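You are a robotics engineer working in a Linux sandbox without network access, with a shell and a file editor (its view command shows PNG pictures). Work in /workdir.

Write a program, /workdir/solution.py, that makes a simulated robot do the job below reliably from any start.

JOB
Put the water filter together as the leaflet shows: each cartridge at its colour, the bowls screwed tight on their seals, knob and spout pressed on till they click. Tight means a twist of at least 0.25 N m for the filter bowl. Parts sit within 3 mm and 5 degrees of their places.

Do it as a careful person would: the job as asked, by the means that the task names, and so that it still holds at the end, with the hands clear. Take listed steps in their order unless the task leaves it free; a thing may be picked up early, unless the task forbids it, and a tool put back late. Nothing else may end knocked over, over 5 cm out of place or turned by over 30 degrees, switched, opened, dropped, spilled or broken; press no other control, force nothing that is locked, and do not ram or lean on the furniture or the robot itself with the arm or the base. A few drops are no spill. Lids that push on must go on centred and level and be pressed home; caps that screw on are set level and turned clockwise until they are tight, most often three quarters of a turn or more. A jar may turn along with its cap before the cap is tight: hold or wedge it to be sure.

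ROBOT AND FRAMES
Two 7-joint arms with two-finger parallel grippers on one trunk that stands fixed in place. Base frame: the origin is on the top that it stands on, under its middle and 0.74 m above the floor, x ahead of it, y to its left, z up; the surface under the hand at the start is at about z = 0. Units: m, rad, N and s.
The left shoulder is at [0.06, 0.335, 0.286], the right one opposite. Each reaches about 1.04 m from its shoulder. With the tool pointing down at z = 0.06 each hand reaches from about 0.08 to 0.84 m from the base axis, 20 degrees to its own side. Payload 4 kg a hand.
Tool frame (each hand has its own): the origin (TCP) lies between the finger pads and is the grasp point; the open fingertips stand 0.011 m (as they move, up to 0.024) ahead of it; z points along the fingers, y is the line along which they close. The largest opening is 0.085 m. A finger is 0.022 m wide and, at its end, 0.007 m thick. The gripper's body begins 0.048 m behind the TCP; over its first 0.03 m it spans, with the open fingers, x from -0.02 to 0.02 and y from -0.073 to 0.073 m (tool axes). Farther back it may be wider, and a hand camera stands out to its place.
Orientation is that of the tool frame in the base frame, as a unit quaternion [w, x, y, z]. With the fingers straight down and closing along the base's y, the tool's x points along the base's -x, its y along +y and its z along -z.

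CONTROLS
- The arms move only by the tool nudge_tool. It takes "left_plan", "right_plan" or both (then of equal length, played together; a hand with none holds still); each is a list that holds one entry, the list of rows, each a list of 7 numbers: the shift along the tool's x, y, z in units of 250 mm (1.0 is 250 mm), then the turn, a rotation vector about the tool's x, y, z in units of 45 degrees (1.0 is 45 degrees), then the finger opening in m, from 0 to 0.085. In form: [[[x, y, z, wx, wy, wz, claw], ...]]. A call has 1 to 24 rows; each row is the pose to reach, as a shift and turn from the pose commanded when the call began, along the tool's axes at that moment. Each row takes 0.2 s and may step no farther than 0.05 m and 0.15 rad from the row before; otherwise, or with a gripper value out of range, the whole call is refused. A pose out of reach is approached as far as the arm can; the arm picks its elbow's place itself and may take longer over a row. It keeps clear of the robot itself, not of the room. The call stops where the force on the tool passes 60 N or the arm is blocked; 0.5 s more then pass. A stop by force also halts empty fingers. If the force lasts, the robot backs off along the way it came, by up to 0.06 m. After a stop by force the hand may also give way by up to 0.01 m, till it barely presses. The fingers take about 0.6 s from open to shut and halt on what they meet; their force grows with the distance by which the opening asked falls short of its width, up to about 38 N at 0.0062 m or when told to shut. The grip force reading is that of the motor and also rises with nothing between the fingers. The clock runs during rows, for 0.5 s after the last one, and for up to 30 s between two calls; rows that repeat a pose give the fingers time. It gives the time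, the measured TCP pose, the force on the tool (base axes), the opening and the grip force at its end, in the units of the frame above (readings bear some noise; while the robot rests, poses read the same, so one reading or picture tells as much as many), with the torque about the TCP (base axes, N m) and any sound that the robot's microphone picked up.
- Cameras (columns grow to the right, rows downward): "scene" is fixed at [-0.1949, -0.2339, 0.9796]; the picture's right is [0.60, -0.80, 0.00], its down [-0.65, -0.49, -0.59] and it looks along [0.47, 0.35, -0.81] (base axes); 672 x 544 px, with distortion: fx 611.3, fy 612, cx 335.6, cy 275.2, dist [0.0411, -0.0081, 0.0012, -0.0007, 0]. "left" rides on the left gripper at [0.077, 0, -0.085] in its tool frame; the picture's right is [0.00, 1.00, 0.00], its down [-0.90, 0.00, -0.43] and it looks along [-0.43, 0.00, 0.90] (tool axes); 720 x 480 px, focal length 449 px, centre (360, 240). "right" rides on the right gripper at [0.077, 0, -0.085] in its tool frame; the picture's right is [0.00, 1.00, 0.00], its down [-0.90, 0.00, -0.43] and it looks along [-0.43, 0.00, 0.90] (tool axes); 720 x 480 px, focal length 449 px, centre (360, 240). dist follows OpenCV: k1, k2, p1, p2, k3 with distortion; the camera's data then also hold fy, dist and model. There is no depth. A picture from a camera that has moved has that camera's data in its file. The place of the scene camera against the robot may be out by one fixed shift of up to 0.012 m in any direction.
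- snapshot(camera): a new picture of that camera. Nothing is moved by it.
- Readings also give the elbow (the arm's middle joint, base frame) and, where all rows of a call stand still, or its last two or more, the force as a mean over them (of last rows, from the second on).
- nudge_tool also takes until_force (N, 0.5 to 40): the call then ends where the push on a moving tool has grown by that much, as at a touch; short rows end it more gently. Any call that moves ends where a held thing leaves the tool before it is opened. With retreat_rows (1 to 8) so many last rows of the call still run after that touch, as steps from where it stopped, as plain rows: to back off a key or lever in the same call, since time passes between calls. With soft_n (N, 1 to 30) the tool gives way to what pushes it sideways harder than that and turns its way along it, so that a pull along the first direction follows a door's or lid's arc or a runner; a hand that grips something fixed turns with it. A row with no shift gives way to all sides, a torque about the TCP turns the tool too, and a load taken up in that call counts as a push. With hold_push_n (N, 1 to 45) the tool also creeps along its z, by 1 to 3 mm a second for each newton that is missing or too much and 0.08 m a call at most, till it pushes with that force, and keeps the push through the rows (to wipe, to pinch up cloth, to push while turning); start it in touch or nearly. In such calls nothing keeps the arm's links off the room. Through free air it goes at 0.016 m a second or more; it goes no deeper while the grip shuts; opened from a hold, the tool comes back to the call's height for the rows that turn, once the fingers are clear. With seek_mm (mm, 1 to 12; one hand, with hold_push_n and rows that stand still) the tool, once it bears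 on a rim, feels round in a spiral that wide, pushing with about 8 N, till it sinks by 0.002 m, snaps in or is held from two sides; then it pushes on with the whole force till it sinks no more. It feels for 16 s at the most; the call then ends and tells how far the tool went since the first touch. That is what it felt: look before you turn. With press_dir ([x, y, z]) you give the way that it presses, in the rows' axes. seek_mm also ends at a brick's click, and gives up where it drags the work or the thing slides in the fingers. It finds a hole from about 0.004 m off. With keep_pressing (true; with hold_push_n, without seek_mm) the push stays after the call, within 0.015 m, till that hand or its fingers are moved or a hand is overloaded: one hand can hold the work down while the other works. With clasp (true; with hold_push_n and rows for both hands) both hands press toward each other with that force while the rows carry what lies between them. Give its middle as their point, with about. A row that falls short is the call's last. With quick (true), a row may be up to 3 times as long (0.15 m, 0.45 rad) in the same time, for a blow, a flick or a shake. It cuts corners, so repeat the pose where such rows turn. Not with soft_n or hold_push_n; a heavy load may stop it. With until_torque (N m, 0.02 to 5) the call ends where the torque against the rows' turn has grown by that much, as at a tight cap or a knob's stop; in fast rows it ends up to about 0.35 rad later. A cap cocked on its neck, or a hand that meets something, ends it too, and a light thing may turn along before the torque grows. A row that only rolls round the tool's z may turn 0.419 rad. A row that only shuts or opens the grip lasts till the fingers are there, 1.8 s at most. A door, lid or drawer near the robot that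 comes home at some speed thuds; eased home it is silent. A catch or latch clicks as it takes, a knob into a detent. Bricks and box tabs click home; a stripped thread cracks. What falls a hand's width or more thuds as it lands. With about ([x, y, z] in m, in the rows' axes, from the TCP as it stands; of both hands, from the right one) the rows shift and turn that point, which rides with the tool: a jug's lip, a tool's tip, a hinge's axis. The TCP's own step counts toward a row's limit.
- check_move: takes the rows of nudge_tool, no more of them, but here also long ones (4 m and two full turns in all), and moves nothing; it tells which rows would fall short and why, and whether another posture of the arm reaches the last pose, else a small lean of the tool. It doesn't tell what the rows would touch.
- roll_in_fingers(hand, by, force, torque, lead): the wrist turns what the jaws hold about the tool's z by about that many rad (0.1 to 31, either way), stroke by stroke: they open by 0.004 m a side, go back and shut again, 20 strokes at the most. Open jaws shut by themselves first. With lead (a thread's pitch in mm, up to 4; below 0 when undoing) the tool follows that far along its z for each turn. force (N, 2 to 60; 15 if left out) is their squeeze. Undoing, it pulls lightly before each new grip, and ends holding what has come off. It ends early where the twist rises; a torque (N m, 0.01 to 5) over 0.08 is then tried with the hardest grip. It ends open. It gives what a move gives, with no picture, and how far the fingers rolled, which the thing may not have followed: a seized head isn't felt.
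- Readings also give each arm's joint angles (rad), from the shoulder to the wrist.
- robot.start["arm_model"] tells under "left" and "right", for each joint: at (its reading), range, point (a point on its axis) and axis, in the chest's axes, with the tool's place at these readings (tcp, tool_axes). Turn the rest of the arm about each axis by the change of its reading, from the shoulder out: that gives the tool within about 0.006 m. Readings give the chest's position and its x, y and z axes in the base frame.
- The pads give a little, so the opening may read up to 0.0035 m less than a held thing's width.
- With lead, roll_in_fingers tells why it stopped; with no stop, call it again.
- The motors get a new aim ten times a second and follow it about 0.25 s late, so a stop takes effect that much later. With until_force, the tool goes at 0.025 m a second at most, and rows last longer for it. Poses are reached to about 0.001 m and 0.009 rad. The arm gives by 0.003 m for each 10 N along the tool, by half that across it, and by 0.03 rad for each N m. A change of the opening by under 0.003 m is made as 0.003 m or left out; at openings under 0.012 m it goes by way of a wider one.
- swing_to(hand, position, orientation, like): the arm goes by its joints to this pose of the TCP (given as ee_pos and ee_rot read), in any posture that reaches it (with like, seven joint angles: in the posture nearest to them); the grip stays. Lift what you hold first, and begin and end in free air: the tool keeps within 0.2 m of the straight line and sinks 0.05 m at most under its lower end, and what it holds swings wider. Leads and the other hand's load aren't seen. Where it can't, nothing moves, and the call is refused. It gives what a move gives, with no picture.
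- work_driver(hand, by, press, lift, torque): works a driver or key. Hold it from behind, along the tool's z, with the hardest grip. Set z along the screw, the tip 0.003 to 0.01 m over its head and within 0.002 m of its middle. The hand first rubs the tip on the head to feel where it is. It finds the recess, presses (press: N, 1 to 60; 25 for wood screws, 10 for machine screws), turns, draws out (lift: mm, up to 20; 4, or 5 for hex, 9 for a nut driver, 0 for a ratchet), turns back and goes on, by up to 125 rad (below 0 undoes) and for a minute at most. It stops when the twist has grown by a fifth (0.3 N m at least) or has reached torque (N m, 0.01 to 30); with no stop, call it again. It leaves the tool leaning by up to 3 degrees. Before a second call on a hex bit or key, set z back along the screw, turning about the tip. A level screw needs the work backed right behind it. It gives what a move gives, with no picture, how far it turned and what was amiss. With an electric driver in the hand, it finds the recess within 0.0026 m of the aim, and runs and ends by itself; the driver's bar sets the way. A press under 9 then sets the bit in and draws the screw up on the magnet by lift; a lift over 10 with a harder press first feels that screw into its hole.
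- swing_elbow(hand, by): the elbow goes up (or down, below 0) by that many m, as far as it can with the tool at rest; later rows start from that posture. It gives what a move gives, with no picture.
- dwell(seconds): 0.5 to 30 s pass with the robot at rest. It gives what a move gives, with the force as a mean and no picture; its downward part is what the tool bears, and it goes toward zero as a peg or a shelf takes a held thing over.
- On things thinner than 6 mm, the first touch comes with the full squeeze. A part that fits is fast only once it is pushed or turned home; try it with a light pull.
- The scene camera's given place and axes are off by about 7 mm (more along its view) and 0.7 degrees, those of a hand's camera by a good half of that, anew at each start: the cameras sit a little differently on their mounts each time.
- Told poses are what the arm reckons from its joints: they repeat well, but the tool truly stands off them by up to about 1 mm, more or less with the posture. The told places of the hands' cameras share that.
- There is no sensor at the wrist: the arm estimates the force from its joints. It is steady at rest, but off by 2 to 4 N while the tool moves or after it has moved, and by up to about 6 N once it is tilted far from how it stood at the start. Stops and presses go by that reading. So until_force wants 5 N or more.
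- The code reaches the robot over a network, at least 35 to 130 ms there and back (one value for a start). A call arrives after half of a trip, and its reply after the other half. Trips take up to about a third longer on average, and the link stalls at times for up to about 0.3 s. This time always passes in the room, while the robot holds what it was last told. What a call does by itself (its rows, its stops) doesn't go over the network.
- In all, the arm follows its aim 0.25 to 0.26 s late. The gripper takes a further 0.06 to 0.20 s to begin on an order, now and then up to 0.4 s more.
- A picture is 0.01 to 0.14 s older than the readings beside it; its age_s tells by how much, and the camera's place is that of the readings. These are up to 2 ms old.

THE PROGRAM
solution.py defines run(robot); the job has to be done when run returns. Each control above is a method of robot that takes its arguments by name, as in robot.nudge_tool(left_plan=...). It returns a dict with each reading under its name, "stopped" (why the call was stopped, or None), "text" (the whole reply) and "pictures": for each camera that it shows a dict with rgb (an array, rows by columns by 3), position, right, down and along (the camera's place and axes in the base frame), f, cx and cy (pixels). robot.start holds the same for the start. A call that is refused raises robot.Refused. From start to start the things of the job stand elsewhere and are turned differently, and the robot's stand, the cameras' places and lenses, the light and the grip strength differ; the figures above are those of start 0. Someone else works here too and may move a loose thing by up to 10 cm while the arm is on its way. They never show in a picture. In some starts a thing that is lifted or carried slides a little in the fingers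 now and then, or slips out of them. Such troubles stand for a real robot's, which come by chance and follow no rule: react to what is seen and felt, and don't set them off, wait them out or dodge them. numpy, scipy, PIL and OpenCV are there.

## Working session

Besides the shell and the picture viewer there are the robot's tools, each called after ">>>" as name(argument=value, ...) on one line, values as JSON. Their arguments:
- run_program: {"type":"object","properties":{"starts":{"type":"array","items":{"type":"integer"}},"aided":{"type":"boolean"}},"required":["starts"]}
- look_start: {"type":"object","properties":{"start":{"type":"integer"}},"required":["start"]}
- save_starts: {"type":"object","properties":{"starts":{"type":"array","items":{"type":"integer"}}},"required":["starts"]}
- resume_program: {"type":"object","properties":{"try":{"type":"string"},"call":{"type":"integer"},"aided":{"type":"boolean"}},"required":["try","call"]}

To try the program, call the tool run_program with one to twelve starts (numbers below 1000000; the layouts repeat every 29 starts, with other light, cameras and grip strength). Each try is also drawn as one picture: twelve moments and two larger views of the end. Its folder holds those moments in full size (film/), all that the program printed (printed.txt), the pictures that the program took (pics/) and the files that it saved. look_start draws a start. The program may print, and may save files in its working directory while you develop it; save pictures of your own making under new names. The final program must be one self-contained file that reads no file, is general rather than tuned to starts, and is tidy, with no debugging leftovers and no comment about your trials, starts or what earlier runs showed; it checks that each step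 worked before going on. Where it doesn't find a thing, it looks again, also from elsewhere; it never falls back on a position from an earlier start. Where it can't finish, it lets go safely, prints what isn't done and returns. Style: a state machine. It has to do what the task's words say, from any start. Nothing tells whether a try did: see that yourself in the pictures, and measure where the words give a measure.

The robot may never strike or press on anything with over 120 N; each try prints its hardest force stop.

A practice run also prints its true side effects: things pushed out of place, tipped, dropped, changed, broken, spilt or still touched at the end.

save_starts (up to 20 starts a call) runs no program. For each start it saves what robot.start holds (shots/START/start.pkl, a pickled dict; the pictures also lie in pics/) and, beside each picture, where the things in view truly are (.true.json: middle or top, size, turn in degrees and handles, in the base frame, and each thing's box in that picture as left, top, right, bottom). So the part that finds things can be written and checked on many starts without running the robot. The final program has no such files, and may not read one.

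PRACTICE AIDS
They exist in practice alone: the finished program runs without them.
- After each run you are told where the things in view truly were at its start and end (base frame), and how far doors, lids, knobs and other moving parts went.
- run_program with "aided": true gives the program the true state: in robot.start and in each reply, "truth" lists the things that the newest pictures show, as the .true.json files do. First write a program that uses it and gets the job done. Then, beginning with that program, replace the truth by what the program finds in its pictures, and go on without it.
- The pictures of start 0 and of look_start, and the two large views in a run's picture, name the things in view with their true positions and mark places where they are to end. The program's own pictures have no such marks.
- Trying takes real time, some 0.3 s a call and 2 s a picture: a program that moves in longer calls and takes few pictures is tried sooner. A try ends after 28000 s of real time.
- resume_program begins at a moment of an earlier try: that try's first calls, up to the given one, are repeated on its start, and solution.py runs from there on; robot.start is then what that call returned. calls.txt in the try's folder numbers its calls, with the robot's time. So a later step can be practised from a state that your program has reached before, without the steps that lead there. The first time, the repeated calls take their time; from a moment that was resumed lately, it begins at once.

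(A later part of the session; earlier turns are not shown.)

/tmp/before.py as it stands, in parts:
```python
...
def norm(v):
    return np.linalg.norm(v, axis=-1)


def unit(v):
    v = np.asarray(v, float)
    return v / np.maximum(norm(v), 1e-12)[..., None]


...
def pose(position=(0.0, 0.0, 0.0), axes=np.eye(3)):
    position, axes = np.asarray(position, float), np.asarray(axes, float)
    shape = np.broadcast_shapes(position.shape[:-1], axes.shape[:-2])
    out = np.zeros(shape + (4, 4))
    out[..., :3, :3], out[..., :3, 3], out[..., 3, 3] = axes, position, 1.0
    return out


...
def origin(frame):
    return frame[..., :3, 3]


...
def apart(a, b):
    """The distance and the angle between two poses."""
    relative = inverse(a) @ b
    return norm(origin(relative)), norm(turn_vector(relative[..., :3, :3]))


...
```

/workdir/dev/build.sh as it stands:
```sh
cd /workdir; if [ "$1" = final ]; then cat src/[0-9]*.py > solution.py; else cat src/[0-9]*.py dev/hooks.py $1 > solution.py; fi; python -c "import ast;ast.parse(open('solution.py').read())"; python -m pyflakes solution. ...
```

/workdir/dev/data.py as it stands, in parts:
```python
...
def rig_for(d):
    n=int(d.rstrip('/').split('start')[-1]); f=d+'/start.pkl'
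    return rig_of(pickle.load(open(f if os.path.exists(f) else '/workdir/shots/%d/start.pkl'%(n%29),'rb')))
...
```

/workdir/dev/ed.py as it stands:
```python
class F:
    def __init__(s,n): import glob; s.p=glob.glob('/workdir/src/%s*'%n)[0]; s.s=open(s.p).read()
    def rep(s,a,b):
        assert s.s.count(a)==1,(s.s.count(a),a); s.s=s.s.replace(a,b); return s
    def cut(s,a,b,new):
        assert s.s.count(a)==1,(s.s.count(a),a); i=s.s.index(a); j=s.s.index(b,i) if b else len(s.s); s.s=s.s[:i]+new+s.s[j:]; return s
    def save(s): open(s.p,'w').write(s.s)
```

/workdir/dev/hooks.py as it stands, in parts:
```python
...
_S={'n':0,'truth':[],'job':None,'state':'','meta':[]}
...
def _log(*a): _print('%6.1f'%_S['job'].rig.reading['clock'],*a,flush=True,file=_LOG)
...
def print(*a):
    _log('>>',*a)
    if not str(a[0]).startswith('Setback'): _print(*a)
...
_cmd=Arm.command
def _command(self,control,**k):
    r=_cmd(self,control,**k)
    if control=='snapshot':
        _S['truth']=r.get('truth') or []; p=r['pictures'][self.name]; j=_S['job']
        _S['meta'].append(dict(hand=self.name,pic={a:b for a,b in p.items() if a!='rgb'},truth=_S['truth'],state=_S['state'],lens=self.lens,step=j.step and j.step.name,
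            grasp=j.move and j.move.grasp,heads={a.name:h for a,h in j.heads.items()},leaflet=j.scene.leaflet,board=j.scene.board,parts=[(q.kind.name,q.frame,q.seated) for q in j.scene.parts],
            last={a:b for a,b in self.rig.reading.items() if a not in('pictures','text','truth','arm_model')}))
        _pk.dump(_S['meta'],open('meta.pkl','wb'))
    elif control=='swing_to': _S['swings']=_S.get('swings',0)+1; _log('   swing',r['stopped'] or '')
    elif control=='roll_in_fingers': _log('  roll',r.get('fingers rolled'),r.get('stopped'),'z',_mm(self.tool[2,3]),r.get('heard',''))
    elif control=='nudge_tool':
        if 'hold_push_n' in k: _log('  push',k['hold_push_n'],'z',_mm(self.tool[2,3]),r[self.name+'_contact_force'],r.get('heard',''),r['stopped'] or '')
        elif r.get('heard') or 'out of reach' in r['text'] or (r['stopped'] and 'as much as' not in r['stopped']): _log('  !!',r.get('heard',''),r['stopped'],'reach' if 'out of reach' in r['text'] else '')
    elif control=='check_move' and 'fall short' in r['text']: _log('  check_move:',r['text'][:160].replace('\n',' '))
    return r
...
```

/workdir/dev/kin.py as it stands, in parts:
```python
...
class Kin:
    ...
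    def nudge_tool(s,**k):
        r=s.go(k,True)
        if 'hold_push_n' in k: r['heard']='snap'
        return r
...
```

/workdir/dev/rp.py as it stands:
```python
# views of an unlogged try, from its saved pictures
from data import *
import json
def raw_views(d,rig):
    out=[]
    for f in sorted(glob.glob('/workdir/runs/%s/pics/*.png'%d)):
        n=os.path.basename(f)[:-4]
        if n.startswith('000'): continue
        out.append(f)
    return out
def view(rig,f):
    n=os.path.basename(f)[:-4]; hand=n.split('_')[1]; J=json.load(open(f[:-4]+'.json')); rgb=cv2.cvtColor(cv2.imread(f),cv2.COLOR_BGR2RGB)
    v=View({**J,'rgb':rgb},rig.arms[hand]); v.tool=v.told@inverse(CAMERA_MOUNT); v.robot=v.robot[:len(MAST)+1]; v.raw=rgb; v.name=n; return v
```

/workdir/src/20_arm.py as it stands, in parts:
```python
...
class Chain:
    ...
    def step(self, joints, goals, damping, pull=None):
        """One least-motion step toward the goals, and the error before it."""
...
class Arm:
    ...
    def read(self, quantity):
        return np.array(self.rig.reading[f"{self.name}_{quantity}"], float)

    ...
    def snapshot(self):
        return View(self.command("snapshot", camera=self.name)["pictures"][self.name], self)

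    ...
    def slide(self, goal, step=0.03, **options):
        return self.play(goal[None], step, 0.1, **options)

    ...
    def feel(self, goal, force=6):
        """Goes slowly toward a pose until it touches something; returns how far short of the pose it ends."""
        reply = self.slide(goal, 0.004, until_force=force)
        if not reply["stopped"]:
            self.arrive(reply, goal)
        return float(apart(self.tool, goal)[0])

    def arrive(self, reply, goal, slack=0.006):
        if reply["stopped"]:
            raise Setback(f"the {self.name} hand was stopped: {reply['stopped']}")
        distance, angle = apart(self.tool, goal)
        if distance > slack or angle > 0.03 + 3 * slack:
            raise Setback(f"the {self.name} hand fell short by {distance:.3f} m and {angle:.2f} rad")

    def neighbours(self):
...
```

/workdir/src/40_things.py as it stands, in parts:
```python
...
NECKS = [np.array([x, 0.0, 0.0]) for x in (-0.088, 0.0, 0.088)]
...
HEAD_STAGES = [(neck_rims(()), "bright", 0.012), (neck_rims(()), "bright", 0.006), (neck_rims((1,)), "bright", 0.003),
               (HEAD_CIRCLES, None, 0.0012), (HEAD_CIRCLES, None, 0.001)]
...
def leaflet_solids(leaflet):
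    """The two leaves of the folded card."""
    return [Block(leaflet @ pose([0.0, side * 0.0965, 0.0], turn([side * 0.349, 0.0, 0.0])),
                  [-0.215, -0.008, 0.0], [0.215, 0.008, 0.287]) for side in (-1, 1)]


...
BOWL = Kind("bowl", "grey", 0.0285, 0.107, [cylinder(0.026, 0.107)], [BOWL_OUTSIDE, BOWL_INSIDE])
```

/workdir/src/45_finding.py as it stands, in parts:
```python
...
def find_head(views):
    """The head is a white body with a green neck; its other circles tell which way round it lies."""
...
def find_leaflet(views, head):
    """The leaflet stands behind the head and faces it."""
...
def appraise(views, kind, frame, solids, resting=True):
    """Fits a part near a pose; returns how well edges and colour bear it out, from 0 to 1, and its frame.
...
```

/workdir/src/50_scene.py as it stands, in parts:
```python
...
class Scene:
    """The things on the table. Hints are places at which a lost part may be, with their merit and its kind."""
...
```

```bash
cd /workdir && cat > solution.py <<'E'
def run(robot):
    print(robot.start["text"])
    for i in range(12):
        r=robot.snapshot(camera="scene")
        print([ (t['centre'],t['tilt']) for t in r.get('truth') or [] if 'bowl' in t['name']])
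        import time; time.sleep(0.15)
E
```

```text
(no output)
```

>>> resume_program(try="073_start543", call=346, aided=true)

```text
start 543: the program ran to its end; ended at 583 s after 12 calls; force stops 0; side effects: wf bowl1 on the floor; picture: runs/077_start543/film.png
truly, at the start (base frame, m): rubber seal middle [0.217, 0.276, 0.023], turned -86.0 degrees; white cartridge middle [0.484, 0.329, 0.052], turned 94.0 degrees; rubber seal middle [0.223, 0.196, 0.023], turned -86.0 degrees; green cartridge middle [0.348, 0.44, 0.052], turned 0.0 degrees; rubber seal middle [0.229, 0.116, 0.023], turned -86.0 degrees; black cartridge middle [0.223, 0.401, 0.052], turned -150.0 degrees; filter bowl middle [0.119, -0.098, 0.028], turned 147.0 degrees; filter bowl middle [0.508, -0.167, 0.028], turned 55.0 degrees; filter bowl middle [0.36, -0.239, 0.028], turned -61.0 degrees; spout middle [0.237, 0.012, 0.086], turned 4.0 degrees; tap knob middle [0.303, -0.063, 0.013], turned -167.0 degrees; leaflet middle [0.629, 0.155, 0.133], turned -93.0 degrees; parts board middle [0.226, 0.164, 0.016], turned -86.0 degrees
truly, at the end (base frame, m): rubber seal middle [0.395, 0.052, 0.037], turned -101.0 degrees; white cartridge middle [0.395, 0.229, 0.086], turned 75.0 degrees; rubber seal middle [0.395, 0.228, 0.037], turned -77.0 degrees; green cartridge middle [0.395, 0.139, 0.086], turned -73.0 degrees; rubber seal middle [0.395, 0.14, 0.037], turned -75.0 degrees; black cartridge middle [0.396, 0.052, 0.086], turned -115.0 degrees; filter bowl middle [0.119, -0.098, 0.028], turned 147.0 degrees; filter bowl middle [0.36, -0.239, 0.028], turned -61.0 degrees; spout middle [0.237, 0.012, 0.086], turned 4.0 degrees; tap knob middle [0.303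, -0.063, 0.013], turned -167.0 degrees; leaflet middle [0.635, 0.155, 0.133], turned -92.0 degrees
clock: 580.3
left_ee_pos: [0.1146, 0.6453, 0.48]
left_ee_rot: [-0.002, 0.765, 0.644, -0.001]
left_contact_force: [1.7, 0.2, 0.8]
left_mean force: [1.76, -0.14, 0.74]
left_torque: [0.27, 0.44, 0.13]
left_grip_width: 0.0852
left_finger_force: 0.2
left_joint angles: [-1.227, 0.033, 0.183, 1.269, -0.002, 1.838, 0.01]
left_elbow: [0.06, 0.346, 0.706]
right_ee_pos: [0.5137, -0.0525, 0.2778]
right_ee_rot: [-0.272, 0.958, 0.027, -0.09]
right_contact_force: [-2.4, -0.6, -1.1]
right_mean force: [-2.45, -0.66, -0.97]
right_torque: [0.04, -0.24, -0.15]
right_grip_width: 0.072
right_finger_force: 0.1
right_joint angles: [0.089, 0.588, -0.232, 1.325, -0.469, 1.311, -0.091]
right_elbow: [0.292, -0.3148, 0.6371]
right joints allow a turn about the tool's z of: [3.142, -4.189]
chest position: [0.0001, -0.0001, 0.2859]
chest axes: [[1.0, 0.0, 0.0], [0.0, 1.0, 0.0], [0.0, 0.0, 1.0]]
[([0.119, -0.098, 0.028], 90), ([0.464, 0.551, 0.029], 91), ([0.36, -0.239, 0.028], 90)]
[([0.119, -0.098, 0.028], 90), ([0.44, 0.642, 0.029], 91), ([0.36, -0.239, 0.028], 90)]
[([0.119, -0.098, 0.028], 90), ([0.413, 0.737, 0.029], 91), ([0.36, -0.239, 0.028], 90)]
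[([0.119, -0.098, 0.028], 90), ([0.4, 0.825, -0.133], 55), ([0.36, -0.239, 0.028], 90)]
[([0.119, -0.098, 0.028], 90), ([0.393, 0.913, -0.66], 102), ([0.36, -0.239, 0.028], 90)]
[([0.119, -0.098, 0.028], 90), ([0.491, 1.033, -0.66], 51), ([0.36, -0.239, 0.028], 90)]
[([0.119, -0.098, 0.028], 90), ([0.561, 1.115, -0.661], 67), ([0.36, -0.239, 0.028], 90)]
[([0.119, -0.098, 0.028], 90), ([0.59, 1.123, -0.69], 70), ([0.36, -0.239, 0.028], 90)]
[([0.119, -0.098, 0.028], 90), ([0.574, 1.139, -0.71], 89), ([0.36, -0.239, 0.028], 90)]
[([0.119, -0.098, 0.028], 90), ([0.549, 1.151, -0.711], 91), ([0.36, -0.239, 0.028], 90)]
[([0.119, -0.098, 0.028], 90), ([0.525, 1.166, -0.711], 91), ([0.36, -0.239, 0.028], 90)]
[([0.119, -0.098, 0.028], 90), ([0.5, 1.18, -0.711], 91), ([0.36, -0.239, 0.028], 90)]
```

```bash
cd /workdir/dev && cat o_drop.py o_dr.py o_d3.py o_cap.py; grep -l "floor" ../runs/*/printed.txt | head; cat ../src/55_plans.py | sed -n 75,186p
```

```text
# forced slips: (kind name, when); when: 'lift', a share of the carry, or 'over'
import os as _os
_DROPS=[('spout','lift'),('spout',0.5),('spout','over'),('knob',0.5),('knob','over'),('bowl',0.5),('bowl','over'),('white','over'),('black',0.7),('seal',0.6),('seal','over'),('green',0.4)]
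_S['drop']=None
_run2=run
def run(robot):
    p=robot.start['pictures']['scene']['rgb']
    _S['drop']=list(_DROPSEL(robot))
    _run2(robot)
def _slip(job):
    arm=job.move.arm; _S['drop'].pop(0); arm.load=NO_LOAD; arm.grip(HANDLING[job.step.kind].opening+0.01); _log('   FORCED SLIP at',_mm(origin(arm.tool),0)); raise Slip('forced')
def _due(job): return _S['drop'] and _S['drop'][0][0] in job.step.kind.name
_bring=Job.bring
def bring(self):
    if _due(self):
        w=_S['drop'][0][1]; arm=self.move.arm
        if w=='lift': _slip(self)
        if w!='over':
            def play(path,*a,**k):
                del arm.play; Arm.play(arm,path[:max(int(len(path)*w),1)],*a,**k); _slip(self)
            def swing(posture):
                del arm.swing; Arm.swing(arm,arm.joints+w*(posture-arm.joints)); _slip(self)
            self.park(arm.other); arm.play=play; arm.swing=swing
            try: return _bring(self)
            finally: arm.__dict__.pop('play',None); arm.__dict__.pop('swing',None)
    return _bring(self)
Job.bring=bring
_lower=Job.lower
def lower(self):
    if _due(self): _slip(self)
    return _lower(self)
Job.lower=lower
# forced drags before the first plan of a cartridge, a bowl and the knob; only those steps are run
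import os as _os,re as _re
_n=int((_re.findall(r'start(\d+)',_os.getcwd()) or [0])[0])
_seen={}
_plan=Job.plan
_ways=Scene.ways_out
def ways_out(self,part):
    w=_ways(self,part)
    if _S.get('forced'):
        r=np.random.default_rng(_n); w=w[norm(w)<(0.05 if _n%2 else 0.17)]; w=w[r.permutation(len(w))]
    return w
Scene.ways_out=ways_out
def plan(self):
    k=self.step.kind
    if _seen.get(k.name,0)<2: _seen[k.name]=_seen.get(k.name,0)+1; _S['forced']=True; return self.drag
    self.step.done=True
    return self.choose
Job.plan=plan
ONLY=lambda q:q.name in('white cartridge at the white neck','bowl at the white neck','knob')
_dragging=dragging
def dragging(kind,frame,shift):
    _S['shift']=shift; _S['from']=carry(frame,kind.middle); _S['ax']=axis(frame); return _dragging(kind,frame,shift)
_drag=Job.drag
def drag(self):
    r=_drag(self); _log('   DRAG',self.step.kind.name,'from',_mm(_S['from'],0),'axis',_S['ax'].round(2),'by',_mm(_S['shift'],0)); return r
Job.drag=drag
_ex=Job.examine
def examine(self):
    r=_ex(self)
    if 'from' in _S and self.step.part.frame is not None: _log('   NOW',self.step.kind.name,_mm(self.step.part.middle-_S['from'],0),'tilt %.0f'%np.degrees(slant(self.step.part.frame)))
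    return r
Job.examine=examine
import os as _os,re as _re,random as _rd
_n=int((_re.findall(r'start(\d+)',_os.getcwd()) or [0])[0])
_r=_rd.Random(_n)
_DROPSEL=lambda r:[(k,_r.choice(['lift','lift',0.15,0.3,0.5] if _n<475 else ['lift',0.2,0.4,0.6,0.75])) for k in ('cartridge','cartridge','bowl','knob','spout')]
MOST_TRIES=9
def choose(self):
    return self.finish if self.rig.reading['clock']>3400 else _choose(self)
Job.choose=choose
def look(self,*a,**k):
    if _S['state']=='search' and _S.get('looks',0)>70: raise Setback('dev cap')
    r=_look(self,*a,**k)
    if _S['state']=='search': _S['looks']=_S.get('looks',0)+1
    return r
Job.look=look
MOST_TRIES=5
_choose=Job.choose
def choose(self):
    return self.finish if self.rig.reading['clock']>2000 else _choose(self)
Job.choose=choose
_look=Job.look
def look(self,*a,**k):
    if _S['state']=='search' and _S.get('looks',0)>30: raise Setback('dev cap')
    r=_look(self,*a,**k)
    if _S['state']=='search': _S['looks']=_S.get('looks',0)+1
    return r
Job.look=look
        + [(hold(KNOB.middle, 0, back, yaw, 90), SHIFTING + 50 * back) for yaw in (-90, 90) for back in (0.015, 0.021)]
        + lying_holds(KNOB, [0.0125], (35, 52, 70, 110, 128, 145)),
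        0.042, [0.027, 0.025], 0.053, pose(0.043 * UP), 0.042, 0.005, margin=0.0015),
    SPOUT: Handling(
        [(hold([0.008, 0.0, 0.128], tilt, 0.0, yaw), abs(tilt) / 25 + yaw / 120) for tilt in (0, -15, 15, -30, 30)
         for yaw in (0, 180)]
        + [(hold(0.036 * UP, sign * tilt, back, yaw), cost) for sign in (-1, 1) for yaw in (-90, 90)
           for tilt, back, cost in ((50, 0.0235, 3.0), (65, 0.021, 3.3))]
        + tube_holds(),
        0.028, [0.008, 0.017], 0.056, pose(0.0368 * UP), 0.0355, 0.009, margin=0.0005),
}
SPINS = pose(axes=spin(np.arange(24) * np.pi / 12))
APPROACH = np.array([0.0, 0.02, 0.04, 0.06])
HOVER = 0.025
GOOSENECK = pose(axes=spin(-np.pi / 2))


def alike(kind, frame):
    """All the frames that describe a part at this pose equally well."""
    if kind is SPOUT:
        return frame[None]
    if kind is SEAL and slant(frame) > 0.14:
        return frame @ pose(axes=spin(heading(frame[2, :2]) + np.array([-0.2, 0.0, 0.2])))
    frames = [frame, turned_over(kind, frame)] if kind in CARTRIDGES.values() else [frame]
    return np.concatenate([item @ pose(axes=spin(heading(item[2, :2]))) @ SPINS for item in frames])


def backed(tools, distances):
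    """Tool poses drawn back along their own z; a list of distances adds an axis."""
    steps = pose(np.multiply.outer(-np.asarray(distances), UP))
    return (tools[..., None, :, :] if np.ndim(distances) else tools) @ steps


class Move:
    """A way to bring a part from one frame to another: the arm, its hold, and how high the part goes over each."""

    def __init__(self, arm, grasp, source, lift, target, drop):
        self.arm, self.grasp, self.source, self.lift, self.target, self.drop = arm, grasp, source, lift, target, drop


def centred(grasp, planned):
    """A measured hold, less what the closing fingers take out: they bring the part midway and square between them."""
    off = inverse(planned) @ grasp
    return planned @ pose(origin(off) * [1, 0, 1], lean(turn_vector(off[:3, :3])[1]))


def held_balls(kind, grasp):
    balls = kind.balls()
    return np.column_stack([carry(inverse(grasp), balls[:, :3]), balls[:, 3]])


def stations(arm, kind, frames, height, solids, holds):
    """The cost and the posture of each hold (rows) on a part at each frame (columns), with room to come and go."""
    handling = HANDLING[kind]
    tools = frames @ holds[:, None]
    poses = np.concatenate([backed(tools, APPROACH), raised(tools[:, :, None], np.array([0.5, 1.0]) * height)], axis=2)
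    shut = arm.hand_gap(tools, [TABLE], handling.widths[0], NO_LOAD) > handling.margin
    cost, postures = np.full(shut.shape, np.inf), np.zeros(shut.shape + (7,))
    cost[shut], postures[shut] = arm.strain(poses[shut], solids, handling.opening, margin=handling.margin)
    return cost, postures


def moves(arms, kind, frame, targets, drop, solids, dearest=np.inf):
    """Yields the moves that bring a part from its frame to one of the targets, the easiest first."""
    handling, sources, lift, options = HANDLING[kind], alike(kind, frame), 0.05, []
    holds, costs = handling.holds[handling.costs < dearest], handling.costs[handling.costs < dearest]
    for arm in arms:
        picks, pick_postures = stations(arm, kind, sources, lift, solids, holds)
        usable = np.flatnonzero(np.isfinite(picks).any(axis=1))
        if not len(usable):
            continue
        sets, set_postures = stations(arm, kind, targets, drop, solids, holds[usable])
        for row, h in enumerate(usable):
            way = np.abs(pick_postures[h][:, None] - set_postures[row]) @ [2, 1, 1, 1, 1, 1, 0.7]
            cost = costs[h] + picks[h][:, None] + sets[row] + 0.12 * way + 0.4 * arm.parked
            for i, j in zip(*np.unravel_index(np.argsort(cost, axis=None)[:2], cost.shape)):
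                if np.isfinite(cost[i, j]):
                    options.append((cost[i, j], Move(arm, holds[h], sources[i], lift, targets[j], drop)))
    for _, move in sorted(options, key=lambda option: option[0]):
        yield move


def prying(seal, board):
    """Tool paths that grip a seal across its boss and rock it up and sideways until one side stands free."""
    stages = [(0.0, 0, 0.0), (0.001, 6, 0.0013), (0.002, 12, 0.0022), (0.005, 15, 0.0022), (0.008, 18, 0.0022),
              (0.011, 20, 0.0015)]
    rocking = np.array([pose([shift, 0.0, rise], lean(math.radians(angle))) for shift, angle, rise in stages])
    choices = list(itertools.product((-1, 1), np.arange(-6, 6) * np.pi / 12, (-90, 90), (0, -12, 12, -24, 24)))
    paths = [pose(carry(seal, SEAL.middle), board[:3, :3] @ spin(side * np.pi / 2 + skew))
             @ rocking @ hold(np.zeros(3), tilt, 0.0155, yaw) for side, skew, yaw, tilt in choices]
    return np.array(paths), np.array([1.5 * abs(skew) + abs(tilt) / 10 for _, skew, _, tilt in choices])


def dragging(kind, frame, shift):
    """Tool paths on which the shut fingertips come down on a part's thickest piece, draw it along and rise again."""
    rod = max(kind.solids(frame), key=lambda solid: solid.radius)
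    top = np.append(rod.middle[:2], rod.corners()[:, 2].max())
    tilts, bearings, rolls = (grid.ravel() for grid in np.meshgrid([0.0, 0.35, 0.7], np.arange(8), np.arange(4)))
    axes = spin(heading(shift) + bearings * np.pi / 4) @ lean(tilts) @ DOWNWARD @ spin(rolls * np.pi / 2)
    way = np.vstack([0.05 * UP, np.outer(np.linspace(0.0, 1.0, 5), shift), shift + 0.05 * UP])
    return shifted(backed(pose(top, axes), fingertip(0.0))[:, None], way), 3 * tilts


def drawing(spout, height):
    """Frames through which the spout leaves its holder.

    It is set upright and then leans as the light board would if it came along, so that the stem can't wedge.
    """
    upright = pose(carry(spout, 0.01 * UP) - 0.01 * UP, spin(heading(axis(spout, 0))))
    rises = np.linspace(0.0, height, 7)
    return upright @ pose(np.outer(rises, UP), lean(-rises / norm(HOLDER - BOARD_END)))
```

```bash
cd /workdir && cat > solution.py <<'E'
def run(robot):
    def show(r): print(r["right_ee_pos"], r["right_contact_force"], (r["stopped"] or "")[:30])
    show(robot.start)
    for k in range(4):
        for rep in range(3):
            z=robot_z=None
            r=robot.nudge_tool(right_plan=[[[0,0,0,0,0,0,0.078]]]) if rep==0 and k else (robot.start if rep==0 else r)
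            d=r["right_ee_pos"][2]-0.1375
            if d<0.002: break
            n=int(d/0.004)+1
            r=robot.nudge_tool(right_plan=[[[0,0,d*(i+1)/n/0.25,0,0,0,0.078] for i in range(n)]],until_force=6); show(r)
        r=robot.nudge_tool(right_plan=[[[0,0,-0.03/0.25,0,0,0,0.078]]]); print("up",end=" "); show(r)
E
```

```text
(no output)
```

>>> resume_program(try="073_start545", call=428)

```text
start 545: the program ran to its end; ended at 809 s after 12 calls; force stops 0; side effects: none; picture: runs/078_start545/film.png
truly, at the start (base frame, m): rubber seal middle [0.145, 0.199, 0.023], turned -74.0 degrees; white cartridge middle [0.275, 0.333, 0.052], turned -109.0 degrees; rubber seal middle [0.167, 0.123, 0.023], turned -74.0 degrees; green cartridge middle [0.206, 0.374, 0.052], turned -95.0 degrees; rubber seal middle [0.19, 0.046, 0.023], turned -74.0 degrees; black cartridge middle [0.295, 0.243, 0.052], turned -132.0 degrees; filter bowl middle [0.208, -0.308, 0.028], turned -85.0 degrees; filter bowl middle [0.515, -0.187, 0.028], turned 124.0 degrees; filter bowl middle [0.45, -0.328, 0.028], turned 161.0 degrees; spout middle [0.219, -0.054, 0.086], turned 16.0 degrees; tap knob middle [0.245, -0.158, 0.013], turned 142.0 degrees; leaflet middle [0.583, 0.112, 0.133], turned -97.0 degrees
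truly, at the end (base frame, m): rubber seal middle [0.344, 0.003, 0.037], turned -90.0 degrees; white cartridge middle [0.344, 0.178, 0.086], turned -58.0 degrees; rubber seal middle [0.345, 0.179, 0.037], turned -75.0 degrees; green cartridge middle [0.346, 0.09, 0.086], turned -118.0 degrees; rubber seal middle [0.344, 0.09, 0.037], turned -84.0 degrees; black cartridge middle [0.345, 0.002, 0.086], turned -144.0 degrees; filter bowl middle [0.345, 0.09, 0.102], turned -150.0 degrees; filter bowl middle [0.345, 0.178, 0.093], turned 71.0 degrees; filter bowl middle [0.45, -0.328, 0.028], turned 161.0 degrees; spout middle [0.219, -0.054, 0.086], turned 16.0 degrees; tap knob middle [0.245, -0.158, 0.013], turned 142.0 degrees; parts board middle [0.176, 0.092, 0.016], turned -74.0 degrees; leaflet middle [0.583, 0.112, 0.133], turned -97.0 degrees
[0.3463, 0.0892, 0.167] [-3.0, -1.3, 0.4] 
[0.3465, 0.0892, 0.1488] [-0.8, 0.0, -0.3] stopped in row 7 (right hand):
[0.3463, 0.089, 0.1368] [-2.4, -0.2, 0.7] 
up [0.3462, 0.0891, 0.1674] [-0.4, -1.0, 1.1] 
[0.3458, 0.089, 0.1373] [0.5, -2.7, 2.6] 
up [0.346, 0.0892, 0.169] [0.0, -1.9, 0.5] 
[0.3466, 0.0891, 0.1372] [-0.8, -1.0, 2.8] 
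up [0.3458, 0.0891, 0.1674] [-0.2, -0.2, 1.4] 
[0.346, 0.089, 0.1372] [-0.5, -0.4, 1.2] 
up [0.3463, 0.0888, 0.1678] [-0.4, -3.5, 1.5]
```

```bash
cd /workdir/dev && python - <<'E'
from ed import F
F('20').rep('''        """Goes slowly toward a pose until it touches something; returns how far short of the pose it ends."""
        reply = self.slide(goal, 0.004, until_force=force)
        if not reply["stopped"]:
            self.arrive(reply, goal)
        return float(apart(self.tool, goal)[0])
''','''        """Goes slowly toward a pose until it touches something; returns how far short of the pose it ends.

        The force reading wavers in motion, so a stop counts as a touch only if the push is still there at rest.
        """
        free, back = self.read("contact_force"), unit(origin(self.tool) - origin(goal))
        for _ in range(3):
            reply = self.slide(goal, 0.004, until_force=force)
            if not reply["stopped"]:
                self.arrive(reply, goal)
            if not reply["stopped"] or (self.read("contact_force") - free) @ back > force / 2:
                break
        return float(apart(self.tool, goal)[0])
''').save()
s=open('hooks.py').read()
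s=s.replace("    r=_cmd(self,control,**k)\n","    f0=self.read('contact_force'); p0=origin(self.tool); r=_cmd(self,control,**k)\n    if 'until_force' in k and r['stopped']: _log('   TOUCH',_S['state'],_S['job'].step.kind.name.split()[-1],'grew %.1f'%((self.read('contact_force')-f0)@unit(p0-origin(self.tool))),'abs %.1f'%norm(self.read('contact_force')),'went %.1f'%(1000*norm(p0-origin(self.tool))))\n")
open('hooks.py','w').write(s)
E
cat > z16.py <<'E'
# is a bowl on its neck recognised, and a bare cartridge not?
from rp import *
d='073_start545'; rig=rig_for('/workdir/runs/x_start545'); F=raw_views(d,rig); V=[view(rig,f) for f in F[:21]]
s=Scene(rig); s.head=find_head(V[:3]); s.leaflet=find_leaflet(V[:3],s.head); heads={}
def cal(views):
    a=views[0].arm; head=heads.get(a,fit(views[:1],HEAD_STAGES,s.head,FLAT_PLAY)[0])
    for _ in range(2): head,share=fit(views,HEAD_STAGES,pose(origin(head)*[1,1,0],head[:3,:3]),[0.01,0.01,0.0002,0,0,.03],calibrate=True)
    heads[a]=s.head=head; print(a.name,(origin(head)*1000).round(1),share)
cal(V[3:5]); cal(V[5:7]); cal(V[5:7]+V[7:11]); cal(V[3:5]+V[11:15])
for names in (('497','500'),('487','490'),('413','416'),('450','453'),('370','373')):
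    vs=[view(rig,f) for f in F if os.path.basename(f)[:3] in names]
    print(names,[[round(float(x),2) for x in (appraise(vs,BOWL,s.head@pose(n)@HANDLING[BOWL].seat,leaflet_solids(s.leaflet))[0],
        fit(vs,[(BOWL.details,None,r) for r in (0.003,0.002,0.001)],s.head@pose(n)@HANDLING[BOWL].seat,[0.002,0.002,0.003,0.02,0.02,0])[1])] for n in NECKS])
E
python z16.py; sed -n 140,152p ../src/40_things.py
```

```text
left [343.6  90.2  -0. ] 0.9840422827277122
right [346.3  88.8   0. ] 0.9918279849941088
right [3.465e+02 8.900e+01 2.000e-01] 0.9476969569513456
left [344.7  90.2  -0.5] 0.963734149972416
('497', '500') [[0.74, 0.71], [0.77, 0.75], [0.31, 0.24]]
('487', '490') [[0.55, 0.55], [0.71, 0.78], [0.33, 0.34]]
('413', '416') [[0.0, 0.0], [0.0, 0.0], [0.0, 0.0]]
('450', '453') [[0.0, 0.0], [0.0, 0.0], [0.0, 0.0]]
('370', '373') [[0.3, 0.21], [0.26, 0.29], [0.35, 0.38]]
KNOB_PROFILE = [(0.0, 0.0), (0.0135, 0.0), (0.0135, 0.023), (0.012, 0.025), (0.0, 0.025)]
KNOB = Kind("knob", "blue", 0.0137, 0.025, [Turned(KNOB_PROFILE)], [Turned(KNOB_PROFILE, creases=(1, 3))])
BOWL_OUTSIDE = Turned([(0.0, 0.0), (0.029, 0.0), (0.029, 0.012), (0.0275, 0.015), (0.0275, 0.072), (0.0281, 0.074),
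                       (0.0281, 0.1025), (0.0225, 0.107), (0.0, 0.107)])
BOWL_INSIDE = Turned([(0.0, 0.0), (0.0244, 0.0), (0.0244, 0.099), (0.019, 0.104), (0.0, 0.104)],
                     creases=(1,), clear=True)
BOWL = Kind("bowl", "grey", 0.0285, 0.107, [cylinder(0.026, 0.107)], [BOWL_OUTSIDE, BOWL_INSIDE])
```

```bash
cd /workdir; ls; wc -l src/*; cat dev/build.sh; diff <(cat src/*) dev/final_072.py | head -80
```

```text
dev
pics
runs
shots
solution.py
src
start0
view
    12 src/00_head.py
   175 src/10_geometry.py
   407 src/20_arm.py
    92 src/30_views.py
   212 src/32_outlines.py
   147 src/40_things.py
   299 src/45_finding.py
   204 src/50_scene.py
   201 src/55_plans.py
   641 src/60_job.py
  2390 total
cd /workdir; if [ "$1" = final ]; then cat src/[0-9]*.py > solution.py; else cat src/[0-9]*.py dev/hooks.py $1 > solution.py; fi; python -c "import ast;ast.parse(open('solution.py').read())"; python -m pyflakes solution.py 2>/dev/null | head
426,436c426,429
<         """Goes slowly toward a pose until it touches something; returns how far short of the pose it ends.
< 
<         The force reading wavers in motion, so a stop counts as a touch only if the push is still there at rest.
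<         """
<         free, back = self.read("contact_force"), unit(origin(self.tool) - origin(goal))
<         for _ in range(3):
<             reply = self.slide(goal, 0.004, until_force=force)
<             if not reply["stopped"]:
<                 self.arrive(reply, goal)
<             if not reply["stopped"] or (self.read("contact_force") - free) @ back > force / 2:
<                 break
---
>         """Goes slowly toward a pose until it touches something; returns how far short of the pose it ends."""
>         reply = self.slide(goal, 0.004, until_force=force)
>         if not reply["stopped"]:
>             self.arrive(reply, goal)
```

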